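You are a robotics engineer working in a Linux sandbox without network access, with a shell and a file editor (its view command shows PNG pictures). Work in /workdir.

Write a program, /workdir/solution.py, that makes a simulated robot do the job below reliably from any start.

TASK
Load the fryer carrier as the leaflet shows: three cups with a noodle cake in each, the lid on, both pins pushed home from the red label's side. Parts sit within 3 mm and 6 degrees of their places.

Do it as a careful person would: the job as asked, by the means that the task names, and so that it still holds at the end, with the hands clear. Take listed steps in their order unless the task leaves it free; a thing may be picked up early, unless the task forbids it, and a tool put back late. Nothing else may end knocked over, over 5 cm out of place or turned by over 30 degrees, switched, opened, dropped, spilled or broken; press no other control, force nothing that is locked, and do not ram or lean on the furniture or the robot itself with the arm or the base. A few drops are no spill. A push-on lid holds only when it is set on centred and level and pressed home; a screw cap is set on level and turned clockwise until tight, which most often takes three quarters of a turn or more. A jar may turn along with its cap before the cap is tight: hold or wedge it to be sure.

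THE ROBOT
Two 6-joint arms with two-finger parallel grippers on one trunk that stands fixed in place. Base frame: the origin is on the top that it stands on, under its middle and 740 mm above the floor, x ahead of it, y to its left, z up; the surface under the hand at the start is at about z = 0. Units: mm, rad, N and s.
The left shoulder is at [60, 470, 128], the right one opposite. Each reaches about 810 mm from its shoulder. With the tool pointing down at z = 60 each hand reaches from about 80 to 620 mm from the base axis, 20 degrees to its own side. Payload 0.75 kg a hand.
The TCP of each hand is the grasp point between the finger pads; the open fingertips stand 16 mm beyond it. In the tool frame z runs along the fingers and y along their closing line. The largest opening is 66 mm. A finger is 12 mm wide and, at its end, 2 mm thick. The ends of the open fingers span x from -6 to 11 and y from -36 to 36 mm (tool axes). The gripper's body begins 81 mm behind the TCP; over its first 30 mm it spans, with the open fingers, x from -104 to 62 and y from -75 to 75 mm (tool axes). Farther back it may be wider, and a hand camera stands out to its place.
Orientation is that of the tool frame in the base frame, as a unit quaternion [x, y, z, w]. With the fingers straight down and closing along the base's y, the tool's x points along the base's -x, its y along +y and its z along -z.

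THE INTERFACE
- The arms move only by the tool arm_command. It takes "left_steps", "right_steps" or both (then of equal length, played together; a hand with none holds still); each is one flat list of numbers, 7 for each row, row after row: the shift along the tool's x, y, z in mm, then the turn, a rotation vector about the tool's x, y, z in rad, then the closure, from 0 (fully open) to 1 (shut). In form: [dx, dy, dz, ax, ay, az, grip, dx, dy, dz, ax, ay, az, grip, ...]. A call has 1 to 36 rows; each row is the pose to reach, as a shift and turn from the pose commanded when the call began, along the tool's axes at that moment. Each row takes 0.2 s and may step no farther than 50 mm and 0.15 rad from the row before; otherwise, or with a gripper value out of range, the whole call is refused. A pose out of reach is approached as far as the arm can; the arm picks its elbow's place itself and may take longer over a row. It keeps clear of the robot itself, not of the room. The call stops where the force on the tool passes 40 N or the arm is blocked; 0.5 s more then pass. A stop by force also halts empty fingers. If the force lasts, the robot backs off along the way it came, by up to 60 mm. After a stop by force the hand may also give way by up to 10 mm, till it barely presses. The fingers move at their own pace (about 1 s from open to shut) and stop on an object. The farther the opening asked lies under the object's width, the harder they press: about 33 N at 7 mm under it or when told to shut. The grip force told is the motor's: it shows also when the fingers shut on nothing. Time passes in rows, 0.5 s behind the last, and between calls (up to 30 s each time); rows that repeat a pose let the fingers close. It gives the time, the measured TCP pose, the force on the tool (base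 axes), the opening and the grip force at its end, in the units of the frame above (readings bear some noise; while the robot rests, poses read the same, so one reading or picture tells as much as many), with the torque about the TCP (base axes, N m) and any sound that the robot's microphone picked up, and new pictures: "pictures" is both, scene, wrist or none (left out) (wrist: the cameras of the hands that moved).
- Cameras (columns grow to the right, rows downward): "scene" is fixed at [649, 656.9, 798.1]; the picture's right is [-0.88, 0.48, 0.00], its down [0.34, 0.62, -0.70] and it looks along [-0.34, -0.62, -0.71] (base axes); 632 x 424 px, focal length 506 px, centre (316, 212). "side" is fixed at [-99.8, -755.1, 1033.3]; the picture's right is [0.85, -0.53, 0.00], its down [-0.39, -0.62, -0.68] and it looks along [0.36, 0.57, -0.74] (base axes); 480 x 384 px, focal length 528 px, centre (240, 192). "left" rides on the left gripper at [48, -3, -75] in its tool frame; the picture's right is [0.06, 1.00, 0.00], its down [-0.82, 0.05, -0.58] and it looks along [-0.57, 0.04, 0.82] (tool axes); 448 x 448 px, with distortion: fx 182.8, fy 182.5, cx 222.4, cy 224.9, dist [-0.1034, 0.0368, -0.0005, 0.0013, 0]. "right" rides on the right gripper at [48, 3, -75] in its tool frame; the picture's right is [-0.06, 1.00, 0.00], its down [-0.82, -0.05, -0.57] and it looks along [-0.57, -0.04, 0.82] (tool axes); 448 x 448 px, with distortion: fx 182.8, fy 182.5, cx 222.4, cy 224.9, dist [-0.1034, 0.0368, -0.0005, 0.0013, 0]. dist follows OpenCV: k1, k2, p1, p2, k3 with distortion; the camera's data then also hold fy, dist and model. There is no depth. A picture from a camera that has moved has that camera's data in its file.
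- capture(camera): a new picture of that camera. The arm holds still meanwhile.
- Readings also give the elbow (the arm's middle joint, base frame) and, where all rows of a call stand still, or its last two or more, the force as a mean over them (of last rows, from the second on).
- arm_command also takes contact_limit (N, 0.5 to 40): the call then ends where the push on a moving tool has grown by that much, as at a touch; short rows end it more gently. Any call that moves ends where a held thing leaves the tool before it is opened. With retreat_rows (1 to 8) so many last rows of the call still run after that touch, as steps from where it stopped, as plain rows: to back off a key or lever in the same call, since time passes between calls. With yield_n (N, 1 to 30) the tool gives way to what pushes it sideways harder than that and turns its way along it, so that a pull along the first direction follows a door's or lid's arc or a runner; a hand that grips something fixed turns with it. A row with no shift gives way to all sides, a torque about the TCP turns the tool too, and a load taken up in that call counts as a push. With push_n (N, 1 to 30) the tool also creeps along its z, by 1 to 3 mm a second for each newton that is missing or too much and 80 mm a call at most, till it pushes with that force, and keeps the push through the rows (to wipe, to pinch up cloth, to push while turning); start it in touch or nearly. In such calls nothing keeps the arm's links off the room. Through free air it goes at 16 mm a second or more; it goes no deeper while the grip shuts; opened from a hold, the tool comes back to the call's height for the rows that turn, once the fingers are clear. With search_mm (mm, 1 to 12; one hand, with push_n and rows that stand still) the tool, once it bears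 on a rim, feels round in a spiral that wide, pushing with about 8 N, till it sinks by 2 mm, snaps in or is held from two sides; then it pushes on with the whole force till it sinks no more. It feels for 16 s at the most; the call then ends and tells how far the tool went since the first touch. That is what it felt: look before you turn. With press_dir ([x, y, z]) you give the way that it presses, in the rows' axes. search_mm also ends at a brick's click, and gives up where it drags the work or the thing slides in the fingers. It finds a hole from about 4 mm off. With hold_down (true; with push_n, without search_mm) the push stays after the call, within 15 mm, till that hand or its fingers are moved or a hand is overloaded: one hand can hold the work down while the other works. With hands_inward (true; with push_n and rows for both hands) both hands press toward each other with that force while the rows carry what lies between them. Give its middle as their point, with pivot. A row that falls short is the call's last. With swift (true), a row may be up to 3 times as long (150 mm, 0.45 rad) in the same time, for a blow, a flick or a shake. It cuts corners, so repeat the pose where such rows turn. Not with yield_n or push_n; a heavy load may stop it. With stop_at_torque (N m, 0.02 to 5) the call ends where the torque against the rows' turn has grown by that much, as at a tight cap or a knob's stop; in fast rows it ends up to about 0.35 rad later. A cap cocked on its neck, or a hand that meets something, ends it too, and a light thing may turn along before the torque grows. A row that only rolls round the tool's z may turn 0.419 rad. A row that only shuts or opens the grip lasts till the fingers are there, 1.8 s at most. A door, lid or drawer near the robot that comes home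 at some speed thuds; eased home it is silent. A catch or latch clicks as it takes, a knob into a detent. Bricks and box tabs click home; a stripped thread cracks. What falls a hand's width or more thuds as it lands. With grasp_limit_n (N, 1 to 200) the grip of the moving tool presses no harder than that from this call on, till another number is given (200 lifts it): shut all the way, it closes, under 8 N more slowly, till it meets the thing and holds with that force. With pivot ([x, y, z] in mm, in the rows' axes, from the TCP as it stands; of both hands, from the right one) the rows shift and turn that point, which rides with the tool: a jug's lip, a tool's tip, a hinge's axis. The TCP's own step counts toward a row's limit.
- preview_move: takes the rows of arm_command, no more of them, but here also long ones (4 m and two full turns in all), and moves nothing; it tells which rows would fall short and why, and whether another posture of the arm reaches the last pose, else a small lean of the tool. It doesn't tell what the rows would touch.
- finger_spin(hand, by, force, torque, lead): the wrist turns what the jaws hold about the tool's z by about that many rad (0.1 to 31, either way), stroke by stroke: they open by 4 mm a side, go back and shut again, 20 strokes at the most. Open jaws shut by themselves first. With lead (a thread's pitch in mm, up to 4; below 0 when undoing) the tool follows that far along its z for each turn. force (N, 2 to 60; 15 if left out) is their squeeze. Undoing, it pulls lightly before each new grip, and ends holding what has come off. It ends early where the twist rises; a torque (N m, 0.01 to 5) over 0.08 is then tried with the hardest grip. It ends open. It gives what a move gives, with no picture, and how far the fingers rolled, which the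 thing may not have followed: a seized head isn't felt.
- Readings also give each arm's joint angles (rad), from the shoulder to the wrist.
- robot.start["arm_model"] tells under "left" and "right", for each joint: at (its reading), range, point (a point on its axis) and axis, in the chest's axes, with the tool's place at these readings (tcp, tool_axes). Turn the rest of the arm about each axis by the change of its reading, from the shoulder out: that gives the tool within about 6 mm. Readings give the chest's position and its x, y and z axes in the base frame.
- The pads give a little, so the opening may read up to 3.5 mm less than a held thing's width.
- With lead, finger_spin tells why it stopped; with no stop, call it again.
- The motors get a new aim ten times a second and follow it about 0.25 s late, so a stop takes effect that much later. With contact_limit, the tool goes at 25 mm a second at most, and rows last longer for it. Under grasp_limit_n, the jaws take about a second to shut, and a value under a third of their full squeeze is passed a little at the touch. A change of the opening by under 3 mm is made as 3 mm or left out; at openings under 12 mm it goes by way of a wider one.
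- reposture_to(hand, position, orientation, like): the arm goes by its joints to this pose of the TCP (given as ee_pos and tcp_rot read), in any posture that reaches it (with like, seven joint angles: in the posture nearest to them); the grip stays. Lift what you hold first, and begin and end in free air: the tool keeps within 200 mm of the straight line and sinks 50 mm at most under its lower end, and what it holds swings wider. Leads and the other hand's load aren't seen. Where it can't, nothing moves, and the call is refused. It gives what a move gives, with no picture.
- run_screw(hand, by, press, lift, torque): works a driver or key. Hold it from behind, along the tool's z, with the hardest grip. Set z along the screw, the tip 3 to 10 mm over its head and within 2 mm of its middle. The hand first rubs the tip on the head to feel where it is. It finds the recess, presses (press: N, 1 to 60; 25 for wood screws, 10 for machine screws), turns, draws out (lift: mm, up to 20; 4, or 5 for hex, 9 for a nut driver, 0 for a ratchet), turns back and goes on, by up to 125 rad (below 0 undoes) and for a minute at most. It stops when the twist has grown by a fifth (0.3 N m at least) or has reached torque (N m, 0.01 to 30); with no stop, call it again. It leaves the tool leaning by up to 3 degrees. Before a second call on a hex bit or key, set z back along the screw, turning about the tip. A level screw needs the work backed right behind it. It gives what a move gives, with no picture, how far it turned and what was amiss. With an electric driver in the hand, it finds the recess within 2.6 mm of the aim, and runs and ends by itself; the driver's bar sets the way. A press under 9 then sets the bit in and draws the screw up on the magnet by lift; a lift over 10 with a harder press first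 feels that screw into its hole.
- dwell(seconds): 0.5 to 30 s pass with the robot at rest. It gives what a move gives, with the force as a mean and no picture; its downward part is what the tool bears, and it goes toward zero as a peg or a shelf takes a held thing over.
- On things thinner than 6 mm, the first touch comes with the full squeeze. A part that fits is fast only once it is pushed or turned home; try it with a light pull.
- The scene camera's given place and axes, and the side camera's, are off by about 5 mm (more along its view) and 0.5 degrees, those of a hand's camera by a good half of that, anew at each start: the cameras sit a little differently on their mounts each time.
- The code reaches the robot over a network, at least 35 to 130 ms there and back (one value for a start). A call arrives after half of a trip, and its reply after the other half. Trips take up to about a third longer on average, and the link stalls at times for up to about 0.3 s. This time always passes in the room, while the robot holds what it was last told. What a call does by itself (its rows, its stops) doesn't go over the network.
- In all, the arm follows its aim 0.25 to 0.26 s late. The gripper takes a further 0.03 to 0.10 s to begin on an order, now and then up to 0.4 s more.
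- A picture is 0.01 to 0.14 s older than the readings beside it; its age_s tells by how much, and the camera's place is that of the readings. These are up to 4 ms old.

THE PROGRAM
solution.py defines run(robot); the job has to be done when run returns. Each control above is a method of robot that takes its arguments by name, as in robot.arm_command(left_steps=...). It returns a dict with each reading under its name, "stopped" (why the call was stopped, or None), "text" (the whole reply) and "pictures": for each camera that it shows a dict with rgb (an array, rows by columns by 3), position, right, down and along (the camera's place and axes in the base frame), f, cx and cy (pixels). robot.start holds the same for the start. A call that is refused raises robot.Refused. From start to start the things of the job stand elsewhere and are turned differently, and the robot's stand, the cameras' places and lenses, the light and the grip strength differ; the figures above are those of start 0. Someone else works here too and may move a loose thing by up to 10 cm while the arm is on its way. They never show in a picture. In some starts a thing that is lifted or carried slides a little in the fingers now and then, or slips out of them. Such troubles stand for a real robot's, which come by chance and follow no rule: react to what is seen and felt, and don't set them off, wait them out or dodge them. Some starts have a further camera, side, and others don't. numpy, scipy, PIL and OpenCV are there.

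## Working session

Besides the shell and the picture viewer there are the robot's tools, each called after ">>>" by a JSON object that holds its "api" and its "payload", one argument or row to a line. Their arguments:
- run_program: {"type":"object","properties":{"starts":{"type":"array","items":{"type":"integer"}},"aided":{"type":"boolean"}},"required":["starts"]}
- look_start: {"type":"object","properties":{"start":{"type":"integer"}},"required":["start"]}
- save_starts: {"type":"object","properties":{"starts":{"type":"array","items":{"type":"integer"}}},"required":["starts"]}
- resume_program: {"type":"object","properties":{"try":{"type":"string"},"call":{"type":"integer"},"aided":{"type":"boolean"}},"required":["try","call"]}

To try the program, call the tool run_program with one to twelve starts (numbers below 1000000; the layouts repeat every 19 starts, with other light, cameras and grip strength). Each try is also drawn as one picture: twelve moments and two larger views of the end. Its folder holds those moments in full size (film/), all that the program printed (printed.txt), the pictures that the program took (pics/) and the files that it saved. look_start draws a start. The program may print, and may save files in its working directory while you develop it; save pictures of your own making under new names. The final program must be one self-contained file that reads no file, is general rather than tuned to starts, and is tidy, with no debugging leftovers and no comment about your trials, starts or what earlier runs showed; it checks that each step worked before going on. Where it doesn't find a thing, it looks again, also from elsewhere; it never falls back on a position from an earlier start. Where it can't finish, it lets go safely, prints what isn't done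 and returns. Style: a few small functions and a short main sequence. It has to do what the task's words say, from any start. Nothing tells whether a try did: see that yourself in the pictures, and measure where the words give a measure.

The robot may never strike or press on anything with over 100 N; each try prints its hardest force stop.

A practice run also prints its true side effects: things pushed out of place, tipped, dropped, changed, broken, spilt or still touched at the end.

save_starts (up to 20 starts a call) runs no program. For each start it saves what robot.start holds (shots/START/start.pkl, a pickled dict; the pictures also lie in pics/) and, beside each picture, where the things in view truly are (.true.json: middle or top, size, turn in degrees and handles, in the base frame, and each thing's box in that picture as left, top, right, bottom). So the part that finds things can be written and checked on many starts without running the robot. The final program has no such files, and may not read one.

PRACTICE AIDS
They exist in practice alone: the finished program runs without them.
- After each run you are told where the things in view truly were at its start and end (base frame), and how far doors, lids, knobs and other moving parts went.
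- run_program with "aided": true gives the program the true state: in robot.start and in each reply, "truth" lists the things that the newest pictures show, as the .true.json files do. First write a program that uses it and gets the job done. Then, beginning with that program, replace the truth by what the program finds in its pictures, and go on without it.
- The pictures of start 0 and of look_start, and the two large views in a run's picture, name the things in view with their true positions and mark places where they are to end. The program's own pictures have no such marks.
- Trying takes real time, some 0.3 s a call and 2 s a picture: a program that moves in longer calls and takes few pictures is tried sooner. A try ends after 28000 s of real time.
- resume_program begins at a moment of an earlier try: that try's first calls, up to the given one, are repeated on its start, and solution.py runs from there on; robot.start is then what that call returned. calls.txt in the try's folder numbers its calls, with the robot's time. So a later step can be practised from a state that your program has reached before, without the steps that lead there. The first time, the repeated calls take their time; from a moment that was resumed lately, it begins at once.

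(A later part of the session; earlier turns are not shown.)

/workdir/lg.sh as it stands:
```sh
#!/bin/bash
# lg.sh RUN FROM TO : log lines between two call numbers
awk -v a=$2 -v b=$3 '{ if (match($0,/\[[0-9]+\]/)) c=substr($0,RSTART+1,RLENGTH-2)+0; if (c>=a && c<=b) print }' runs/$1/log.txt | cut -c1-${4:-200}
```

>>> {"api": "run_program", "payload": {
  "starts": [171,172,174,175,176,177,178,179,187,192],
  "aided": true
}}

```text
start 171: the program ran to its end; ended at 762 s after 421 calls; force stops 0; side effects: none; picture: runs/061_start171/film.png
truly, at the start (base frame, mm): fryer carrier middle [364.0, 50.0, 43.0], turned -90.0 degrees; perforated steel cup middle [294.0, 276.0, 23.0], turned -109.0 degrees; small noodle cake middle [247.0, -193.0, 22.0], turned -97.0 degrees; perforated steel cup middle [254.0, 414.0, 23.0], turned -97.0 degrees; small noodle cake middle [302.0, -275.0, 22.0], turned -57.0 degrees; perforated steel cup middle [194.0, 26.0, 23.0], turned -5.0 degrees; small noodle cake middle [376.0, -209.0, 22.0], turned -17.0 degrees; carrier lid middle [541.0, 279.0, 16.0], turned 165.0 degrees; brass locking pin middle [188.0, 247.0, 9.0], turned -64.0 degrees; brass locking pin middle [169.0, 172.0, 9.0], turned 120.0 degrees; white cake dish middle [307.0, -237.0, 8.0], turned -97.0 degrees; leaflet middle [610.0, -163.0, 133.0], turned -87.0 degrees
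truly, at the end (base frame, mm): fryer carrier middle [359.0, 50.0, 43.0], turned -90.0 degrees; perforated steel cup middle [285.0, 117.0, 31.0], turned -171.0 degrees; small noodle cake middle [287.0, 51.0, 30.0], turned -100.0 degrees; perforated steel cup middle [285.0, 50.0, 31.0], turned -154.0 degrees; small noodle cake middle [286.0, -18.0, 30.0], turned -101.0 degrees; perforated steel cup middle [285.0, -19.0, 31.0], turned 82.0 degrees; small noodle cake middle [285.0, 119.0, 30.0], turned -70.0 degrees; carrier lid middle [285.0, 49.0, 70.0], turned 90.0 degrees; brass locking pin middle [282.0, -62.0, 67.0], turned -90.0 degrees; brass locking pin middle [282.0, 162.0, 67.0], turned -90.0 degrees; white cake dish middle [307.0, -237.0, 8.0], turned -97.0 degrees; leaflet middle [610.0, -163.0, 133.0], turned -87.0 degrees

start 172: the program ran to its end; ended at 780 s after 447 calls; force stops 0; side effects: none; picture: runs/061_start172/film.png
truly, at the start (base frame, mm): fryer carrier middle [401.0, 121.0, 43.0], turned -95.0 degrees; perforated steel cup middle [207.0, 345.0, 23.0], turned 79.0 degrees; small noodle cake middle [256.0, -163.0, 22.0], turned -76.0 degrees; perforated steel cup middle [216.0, 189.0, 23.0], turned 138.0 degrees; small noodle cake middle [337.0, -220.0, 22.0], turned -36.0 degrees; perforated steel cup middle [255.0, 454.0, 23.0], turned 18.0 degrees; small noodle cake middle [382.0, -132.0, 22.0], turned 4.0 degrees; carrier lid middle [522.0, 368.0, 16.0], turned -171.0 degrees; brass locking pin middle [78.0, 284.0, 9.0], turned 171.0 degrees; brass locking pin middle [78.0, 124.0, 9.0], turned 170.0 degrees; white cake dish middle [328.0, -184.0, 8.0], turned -76.0 degrees; leaflet middle [663.0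, -164.0, 133.0], turned -86.0 degrees
truly, at the end (base frame, mm): fryer carrier middle [395.0, 122.0, 43.0], turned -95.0 degrees; perforated steel cup middle [315.0, 61.0, 31.0], turned 47.0 degrees; small noodle cake middle [328.0, 197.0, 30.0], turned -96.0 degrees; perforated steel cup middle [327.0, 197.0, 31.0], turned 58.0 degrees; perforated steel cup middle [321.0, 129.0, 31.0], turned -5.0 degrees; small noodle cake middle [316.0, 61.0, 30.0], turned -7.0 degrees; carrier lid middle [321.0, 128.0, 70.0], turned 85.0 degrees; brass locking pin middle [327.0, 241.0, 67.0], turned -96.0 degrees; brass locking pin middle [308.0, 18.0, 67.0], turned -95.0 degrees; white cake dish middle [328.0, -184.0, 8.0], turned -76.0 degrees
[152] Setback: the right arm stopped in row 1 (right hand): the held thing left the tool; the commanded pose is now the measured one

start 174: the program ran to its end; ended at 846 s after 499 calls; force stops 0; side effects: none; picture: runs/061_start174/film.png
truly, at the start (base frame, mm): fryer carrier middle [429.0, 16.0, 43.0], turned -92.0 degrees; perforated steel cup middle [254.0, 18.0, 23.0], turned -108.0 degrees; small noodle cake middle [327.0, -252.0, 22.0], turned -105.0 degrees; perforated steel cup middle [400.0, 342.0, 23.0], turned 8.0 degrees; small noodle cake middle [371.0, -341.0, 22.0], turned -65.0 degrees; perforated steel cup middle [403.0, 257.0, 23.0], turned -117.0 degrees; small noodle cake middle [453.0, -285.0, 22.0], turned -25.0 degrees; carrier lid middle [583.0, 311.0, 16.0], turned 42.0 degrees; brass locking pin middle [145.0, 256.0, 9.0], turned 19.0 degrees; brass locking pin middle [244.0, -80.0, 9.0], turned -29.0 degrees; white cake dish middle [380.0, -304.0, 8.0], turned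 -105.0 degrees; leaflet middle [684.0, -212.0, 133.0], turned -89.0 degrees
truly, at the end (base frame, mm): fryer carrier middle [429.0, 14.0, 43.0], turned -94.0 degrees; perforated steel cup middle [349.0, -49.0, 31.0], turned -82.0 degrees; small noodle cake middle [360.0, 86.0, 30.0], turned -172.0 degrees; perforated steel cup middle [355.0, 19.0, 31.0], turned 33.0 degrees; small noodle cake middle [350.0, -49.0, 30.0], turned -83.0 degrees; perforated steel cup middle [359.0, 86.0, 31.0], turned -151.0 degrees; small noodle cake middle [356.0, 19.0, 30.0], turned 61.0 degrees; carrier lid middle [355.0, 18.0, 70.0], turned -94.0 degrees; brass locking pin middle [359.0, 132.0, 67.0], turned -94.0 degrees; brass locking pin middle [344.0, -92.0, 67.0], turned -94.0 degrees; white cake dish middle [380.0, -304.0, 8.0], turned -105.0 degrees
[145] Setback: the cake is not where it was

start 175: the program ran to its end; ended at 956 s after 506 calls; force stops 0; side effects: none; picture: runs/061_start175/film.png
truly, at the start (base frame, mm): fryer carrier middle [343.0, 46.0, 43.0], turned -90.0 degrees; perforated steel cup middle [158.0, 66.0, 23.0], turned 130.0 degrees; small noodle cake middle [226.0, -188.0, 22.0], turned -81.0 degrees; perforated steel cup middle [206.0, 366.0, 23.0], turned -19.0 degrees; small noodle cake middle [302.0, -251.0, 22.0], turned -41.0 degrees; perforated steel cup middle [88.0, 217.0, 23.0], turned -179.0 degrees; small noodle cake middle [355.0, -167.0, 22.0], turned -1.0 degrees; carrier lid middle [469.0, 435.0, 16.0], turned -35.0 degrees; brass locking pin middle [386.0, 241.0, 9.0], turned -89.0 degrees; brass locking pin middle [172.0, 254.0, 9.0], turned -170.0 degrees; white cake dish middle [296.0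, -214.0, 8.0], turned -81.0 degrees; leaflet middle [597.0, -241.0, 133.0], turned -83.0 degrees
truly, at the end (base frame, mm): fryer carrier middle [338.0, 47.0, 43.0], turned -90.0 degrees; perforated steel cup middle [265.0, 48.0, 31.0], turned 100.0 degrees; small noodle cake middle [265.0, -19.0, 30.0], turned -60.0 degrees; perforated steel cup middle [265.0, 116.0, 31.0], turned -79.0 degrees; small noodle cake middle [265.0, 116.0, 30.0], turned 103.0 degrees; perforated steel cup middle [264.0, -20.0, 31.0], turned -161.0 degrees; small noodle cake middle [264.0, 47.0, 30.0], turned -2.0 degrees; carrier lid middle [263.0, 47.0, 70.0], turned -90.0 degrees; brass locking pin middle [260.0, -65.0, 67.0], turned -90.0 degrees; brass locking pin middle [261.0, 159.0, 67.0], turned -90.0 degrees; white cake dish middle [296.0, -214.0, 8.0], turned -81.0 degrees; leaflet middle [597.0, -241.0, 133.0], turned -83.0 degrees
[226] Setback: the cake has slipped

start 176: the program ran to its end; ended at 866 s after 484 calls; force stops 0; side effects: none; picture: runs/061_start176/film.png
truly, at the start (base frame, mm): fryer carrier middle [428.0, 1.0, 43.0], turned -87.0 degrees; perforated steel cup middle [114.0, 87.0, 23.0], turned -75.0 degrees; small noodle cake middle [343.0, -267.0, 22.0], turned -91.0 degrees; perforated steel cup middle [206.0, 16.0, 23.0], turned -152.0 degrees; small noodle cake middle [407.0, -342.0, 22.0], turned -51.0 degrees; perforated steel cup middle [475.0, 232.0, 23.0], turned 89.0 degrees; small noodle cake middle [473.0, -268.0, 22.0], turned -11.0 degrees; carrier lid middle [589.0, 323.0, 16.0], turned -90.0 degrees; brass locking pin middle [230.0, 371.0, 9.0], turned -162.0 degrees; brass locking pin middle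 [288.0, 247.0, 9.0], turned -36.0 degrees; white cake dish middle [407.0, -304.0, 8.0], turned -91.0 degrees; leaflet middle [675.0, -181.0, 133.0], turned -89.0 degrees
truly, at the end (base frame, mm): fryer carrier middle [423.0, 0.0, 43.0], turned -87.0 degrees; perforated steel cup middle [345.0, 65.0, 31.0], turned -72.0 degrees; small noodle cake middle [348.0, -3.0, 30.0], turned -78.0 degrees; perforated steel cup middle [352.0, -71.0, 31.0], turned -89.0 degrees; small noodle cake middle [352.0, -72.0, 30.0], turned 84.0 degrees; perforated steel cup middle [348.0, -2.0, 31.0], turned 79.0 degrees; small noodle cake middle [346.0, 66.0, 30.0], turned -31.0 degrees; carrier lid middle [349.0, -3.0, 70.0], turned 93.0 degrees; brass locking pin middle [340.0, 109.0, 67.0], turned -88.0 degrees; brass locking pin middle [350.0, -115.0, 67.0], turned -87.0 degrees; white cake dish middle [407.0, -304.0, 8.0], turned -91.0 degrees
[268] Setback: the lid is not where it was

start 177: the program ran to its end; ended at 993 s after 561 calls; force stops 0; side effects: none; picture: runs/061_start177/film.png
truly, at the start (base frame, mm): fryer carrier middle [419.0, 110.0, 43.0], turned -1.0 degrees; perforated steel cup middle [164.0, 266.0, 23.0], turned 141.0 degrees; small noodle cake middle [204.0, -105.0, 22.0], turned -113.0 degrees; perforated steel cup middle [393.0, 329.0, 23.0], turned -6.0 degrees; small noodle cake middle [234.0, -200.0, 22.0], turned -73.0 degrees; perforated steel cup middle [342.0, 409.0, 23.0], turned -92.0 degrees; small noodle cake middle [323.0, -157.0, 22.0], turned -33.0 degrees; carrier lid middle [614.0, 391.0, 16.0], turned 162.0 degrees; brass locking pin middle [215.0, 120.0, 9.0], turned -72.0 degrees; brass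 locking pin middle [240.0, 35.0, 9.0], turned -95.0 degrees; white cake dish middle [249.0, -165.0, 8.0], turned -113.0 degrees; leaflet middle [670.0, -70.0, 133.0], turned -89.0 degrees
truly, at the end (base frame, mm): fryer carrier middle [398.0, 125.0, 43.0], turned -1.0 degrees; perforated steel cup middle [397.0, 50.0, 31.0], turned 155.0 degrees; small noodle cake middle [466.0, 49.0, 30.0], turned -88.0 degrees; perforated steel cup middle [329.0, 51.0, 31.0], turned -40.0 degrees; small noodle cake middle [327.0, 52.0, 30.0], turned 53.0 degrees; perforated steel cup middle [466.0, 49.0, 31.0], turned -80.0 degrees; small noodle cake middle [398.0, 52.0, 30.0], turned -97.0 degrees; carrier lid middle [396.0, 52.0, 70.0], turned 179.0 degrees; brass locking pin middle [285.0, 49.0, 67.0], turned -1.0 degrees; brass locking pin middle [509.0, 47.0, 67.0], turned -1.0 degrees; white cake dish middle [249.0, -165.0, 8.0], turned -113.0 degrees
[226] Setback: the right arm stopped in row 4 (right hand): the held thing left the tool; the commanded pose is now the measured one

start 178: the program ran to its end; ended at 1833 s after 895 calls; force stops 1, the hardest at 40 N; side effects: none; picture: runs/061_start178/film.png
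truly, at the start (base frame, mm): fryer carrier middle [398.0, 87.0, 43.0], turned -91.0 degrees; perforated steel cup middle [206.0, 337.0, 23.0], turned 31.0 degrees; small noodle cake middle [182.0, -169.0, 22.0], turned -76.0 degrees; perforated steel cup middle [168.0, 91.0, 23.0], turned -142.0 degrees; small noodle cake middle [263.0, -226.0, 22.0], turned -36.0 degrees; perforated steel cup middle [406.0, 289.0, 23.0], turned 12.0 degrees; small noodle cake middle [308.0, -138.0, 22.0], turned 4.0 degrees; carrier lid middle [633.0, 316.0, 16.0], turned 82.0 degrees; brass locking pin middle [236.0, 240.0, 9.0], turned -14.0 degrees; brass locking pin middle [130.0, 197.0, 9.0], turned -168.0 degrees; white cake dish middle [254.0, -189.0, 8.0], turned -76.0 degrees; leaflet middle [664.0, -102.0, 133.0], turned -95.0 degrees
truly, at the end (base frame, mm): fryer carrier middle [392.0, 88.0, 43.0], turned -91.0 degrees; perforated steel cup middle [318.0, 89.0, 31.0], turned 55.0 degrees; small noodle cake middle [319.0, 88.0, 30.0], turned 1.0 degrees; perforated steel cup middle [317.0, 21.0, 31.0], turned -113.0 degrees; small noodle cake middle [318.0, 158.0, 30.0], turned -54.0 degrees; small noodle cake middle [316.0, 21.0, 30.0], turned 25.0 degrees; carrier lid middle [317.0, 89.0, 70.0], turned 89.0 degrees; brass locking pin middle [316.0, 202.0, 67.0], turned -91.0 degrees; brass locking pin middle [314.0, -23.0, 67.0], turned -90.0 degrees; white cake dish middle [254.0, -189.0, 8.0], turned -76.0 degrees
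[131] Setback: the left arm stopped in row 4 (left hand): the held thing left the tool; the commanded pose is now the measured one
[159] Setback: the left arm stopped in row 7 (left hand): the held thing left the tool; the commanded pose is now the measured one
[200] Setback: the right arm stopped in row 28 (right hand): the force on the tool passed its limit at 40 N (the readings are from after the stop); the commanded pos
[215] Setback: the cup is not the right way up
[699] Setback: the pin has turned in the fingers

start 179: the program ran to its end; ended at 830 s after 474 calls; force stops 0; side effects: none; picture: runs/061_start179/film.png
truly, at the start (base frame, mm): fryer carrier middle [424.0, 12.0, 43.0], turned -92.0 degrees; perforated steel cup middle [211.0, 58.0, 23.0], turned 174.0 degrees; small noodle cake middle [341.0, -218.0, 22.0], turned -100.0 degrees; perforated steel cup middle [184.0, 246.0, 23.0], turned 65.0 degrees; small noodle cake middle [393.0, -303.0, 22.0], turned -60.0 degrees; perforated steel cup middle [621.0, 316.0, 23.0], turned 117.0 degrees; small noodle cake middle [469.0, -239.0, 22.0], turned -20.0 degrees; carrier lid middle [277.0, 364.0, 16.0], turned -178.0 degrees; brass locking pin middle [173.0, -47.0, 9.0], turned 84.0 degrees; brass locking pin middle [262.0, -33.0, 9.0], turned 17.0 degrees; white cake dish middle [399.0, -265.0, 8.0], turned -100.0 degrees; leaflet middle [675.0, -262.0, 133.0], turned -93.0 degrees
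truly, at the end (base frame, mm): fryer carrier middle [419.0, 12.0, 43.0], turned -92.0 degrees; perforated steel cup middle [342.0, -53.0, 31.0], turned 156.0 degrees; small noodle cake middle [342.0, -53.0, 30.0], turned -38.0 degrees; perforated steel cup middle [345.0, 14.0, 31.0], turned 78.0 degrees; small noodle cake middle [349.0, 83.0, 30.0], turned -122.0 degrees; perforated steel cup middle [347.0, 82.0, 31.0], turned 54.0 degrees; small noodle cake middle [345.0, 14.0, 30.0], turned -2.0 degrees; carrier lid middle [345.0, 14.0, 70.0], turned 88.0 degrees; brass locking pin middle [337.0, -97.0, 67.0], turned -92.0 degrees; brass locking pin middle [346.0, 127.0, 67.0], turned -92.0 degrees; white cake dish middle [399.0, -265.0, 8.0], turned -100.0 degrees; leaflet middle [675.0, -262.0, 133.0], turned -93.0 degrees

start 187: the program ran to its end; ended at 1183 s after 645 calls; force stops 0; side effects: none; picture: runs/061_start187/film.png
truly, at the start (base frame, mm): fryer carrier middle [212.0, 117.0, 43.0], turned -101.0 degrees; perforated steel cup middle [-81.0, 129.0, 23.0], turned -133.0 degrees; small noodle cake middle [129.0, -180.0, 22.0], turned -70.0 degrees; perforated steel cup middle [-63.0, 343.0, 23.0], turned 130.0 degrees; small noodle cake middle [216.0, -228.0, 22.0], turned -30.0 degrees; perforated steel cup middle [178.0, 336.0, 23.0], turned -87.0 degrees; small noodle cake middle [251.0, -135.0, 22.0], turned 10.0 degrees; carrier lid middle [341.0, 452.0, 16.0], turned -118.0 degrees; brass locking pin middle [84.0, 308.0, 9.0], turned -50.0 degrees; brass locking pin middle [29.0, 184.0, 9.0], turned 163.0 degrees; leaflet middle [475.0, -94.0, 133.0], turned -88.0 degrees; white cake dish middle [203.0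, -192.0, 8.0], turned -70.0 degrees
truly, at the end (base frame, mm): fryer carrier middle [230.0, 97.0, 43.0], turned -100.0 degrees; perforated steel cup middle [145.0, 43.0, 31.0], turned -51.0 degrees; small noodle cake middle [157.0, 110.0, 30.0], turned -27.0 degrees; perforated steel cup middle [167.0, 177.0, 31.0], turned -179.0 degrees; small noodle cake middle [167.0, 176.0, 30.0], turned 48.0 degrees; perforated steel cup middle [157.0, 110.0, 31.0], turned -29.0 degrees; small noodle cake middle [145.0, 43.0, 30.0], turned 25.0 degrees; carrier lid middle [156.0, 109.0, 70.0], turned 80.0 degrees; brass locking pin middle [173.0, 221.0, 67.0], turned -100.0 degrees; brass locking pin middle [135.0, 0.0, 67.0], turned -100.0 degrees; white cake dish middle [203.0, -192.0, 8.0], turned -70.0 degrees; leaflet middle [475.0, -94.0, 133.0], turned -88.0 degrees
[178] Setback: the cup is not where it was

start 192: the program ran to its end; ended at 1082 s after 570 calls; force stops 0; side effects: none; picture: runs/061_start192/film.png
truly, at the start (base frame, mm): fryer carrier middle [285.0, 138.0, 43.0], turned 95.0 degrees; perforated steel cup middle [50.0, 333.0, 23.0], turned -113.0 degrees; small noodle cake middle [130.0, -205.0, 22.0], turned -84.0 degrees; perforated steel cup middle [229.0, 444.0, 23.0], turned 106.0 degrees; small noodle cake middle [202.0, -273.0, 22.0], turned -44.0 degrees; perforated steel cup middle [322.0, 449.0, 23.0], turned 180.0 degrees; small noodle cake middle [260.0, -192.0, 22.0], turned -4.0 degrees; carrier lid middle [512.0, 251.0, 16.0], turned -69.0 degrees; brass locking pin middle [472.0, -3.0, 9.0], turned 4.0 degrees; brass locking pin middle [236.0, -47.0, 9.0], turned -55.0 degrees; leaflet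 middle [625.0, -125.0, 133.0], turned -89.0 degrees; white cake dish middle [199.0, -236.0, 8.0], turned -84.0 degrees
truly, at the end (base frame, mm): fryer carrier middle [274.0, 119.0, 43.0], turned 94.0 degrees; perforated steel cup middle [354.0, 56.0, 31.0], turned 85.0 degrees; small noodle cake middle [354.0, 56.0, 30.0], turned -172.0 degrees; perforated steel cup middle [348.0, 124.0, 31.0], turned -84.0 degrees; perforated steel cup middle [343.0, 192.0, 31.0], turned 122.0 degrees; carrier lid middle [347.0, 123.0, 70.0], turned -86.0 degrees; brass locking pin middle [359.0, 13.0, 67.0], turned 94.0 degrees; brass locking pin middle [343.0, 236.0, 67.0], turned 94.0 degrees; white cake dish middle [199.0, -236.0, 8.0], turned -84.0 degrees
```

```bash
cd /workdir && ls && wc -l src/*.py && cat build.sh && awk 'length>120{print FILENAME": "FNR": "length}' src/p*.py
```

```text
a1.py
a2.py
a3.py
a4.py
a5.py
a6.py
a7.py
a8.py
b1.py
b2.py
b3.py
b4.py
b5.py
bf.py
bf2.py
br.py
build.sh
cams6.pkl
cd.pkl
cd1.py
cd2.py
cd3.py
cd4.py
cd5.py
cf.py
cg.py
ck.py
cl.py
co.py
co2.py
co3.py
col.py
cov.py
crop.py
cs.py
dev.py
drop.py
ds.py
e1.py
e2.py
e3.py
ex2.py
exp.py
fits.pkl
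fr.pkl
fr1.py
fr2.pkl
fr3.py
fv.py
gc.pkl
gf.pkl
gx.py
gy.py
gz.py
id1.py
id2.py
id3.py
id4.py
kin.py
lag.pkl
ld.py
lg.sh
ly.py
map.py
mc.py
me.py
mem.py
mock.py
mon.sh
mv.py
o1.txt
o2.txt
off.py
ov
pics
pins.py
pk.py
plan_test.py
pp.py
pt2.py
pt3.py
pt4.py
pv.py
pz.py
replay.py
res.py
restart.off
rq.py
rt.py
runs
rv.py
sh1.py
sh2.py
sh3.py
shots
slips.py
sol_006.py
sol_007.py
solution.py
src
src_bak1
src_bak2
src_bak3
src_bak4
src_bak5
stand.py
start0
stop.py
sub.py
sv.py
t1.py
tools.py
tp.py
tp2.py
tr.py
v
vis.py
w2.py
wk.py
wk2.py
xd.py
xd2.py
xn.py
ys.py
yv.py
   90 src/p0_geometry.py
  221 src/p1_shapes.py
  209 src/p2_view.py
   78 src/p3_belief.py
  187 src/p4_arm.py
  171 src/p5_cell.py
  177 src/p6_search.py
  280 src/p7_moves.py
  497 src/p8_job.py
 1910 total
#!/bin/bash
cd /workdir; cat src/p*.py "$@" > solution.py; python3 -c "import ast;ast.parse(open('solution.py').read())"
```

```bash
cd /workdir && ./lg.sh 061_start178 150 220 220
```

```text
  fit 143 [151] obse cup 0.63 len 502 moved [ 1.5 -2.9 -0.6] [0.3 0.1 0.5] at [460.2 177.4  27.4]
  fit 144 [153] obse cup 0.62 len 780 moved [-0.2  0.1  1.1] [ 0.2  0.  -0.1] at [459.9 178.6  29.1]
  settle True 1 [-0.5 -0.7 -1.6] [-0.   0.3 -0.1]
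  lower [156] True 2 [-0.5 -0.4 -0.9] [-0.1  0.1  0. ] [3.1, -0.5, 4.4]
  settle True 0 [-0.5 -0.4 -0.9] [-0.1  0.1  0. ]
  fingers [157] left 0 55.0 20.3
  fit 145 [158] meas cup 0.63 len 706 moved [-0.7  0.4  0.2] [-1.3 -0.6 -0.5] at [458.8 178.8  28.3]
  fit 146 [158] meas cup 0.63 len 713 moved [-0.3  0.6  0.4] [-1.6 -0.8  0.2] at [459.1 179.1  28.5]
  load [158] cup ref [ 0.8 -0.   0.1] [ 0.5 -1.1  0.6]
   [159] ['stopped in row 7 (left hand): the held thing left the tool; the commanded pose is now the measured one']
Setback: the left arm stopped in row 7 (left hand): the held thing left the tool; the commanded pose is now the measured one
CONFIRM [165] cup True  [ -96. -616.] [ -74.1 -593. ] 150 err 730.7 150 tilt 1.6
CONFIRM [177] cup False  [ -94.  -581.4] [ -74.1 -593. ] 150  tilt 1.6
CONFIRM [177] cup True  [ -80. -584.] [-113.9 -557.4] -11 err 724.3 -11 tilt 1.6
CONFIRM [188] cup False  [ -91.4 -562. ] [-113.9 -557.4] -11  tilt 1.6
CONFIRM [188] cup False  [ 112. -256.] [-113.9 -557.4] -11  tilt 1.6
CONFIRM [188] cup True  [  24. -620.] [  27.3 -632.8] -6 err 717.1 -6 tilt 1.6
CONFIRM [199] cup False  [  50.2 -635.2] [  27.3 -632.8] -6  tilt 1.6
CONFIRM [199] cup True  [ 196. -516.] [ 116.5 -331.5] -15 err 408.0 -15 tilt 1.6
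   [200] ['stopped in row 28 (right hand): the force on the tool passed its limit at 40 N (the readings are from after the stop); the commanded pose is now the measured one']
Setback: the right arm stopped in row 28 (right hand): the force on the tool passed its limit at 40 N (the readings are from after the stop); the commanded pose is now the measured one
CONFIRM [215] cup False  [ 138.7 -337.6] [ 116.5 -331.5] -15  tilt 1.6
Setback: the cup is not the right way up
CONFIRM [218] cup True  [-176. -268.] [-212.3 -292.7] 88 err 619.6 88 tilt 1.6
```

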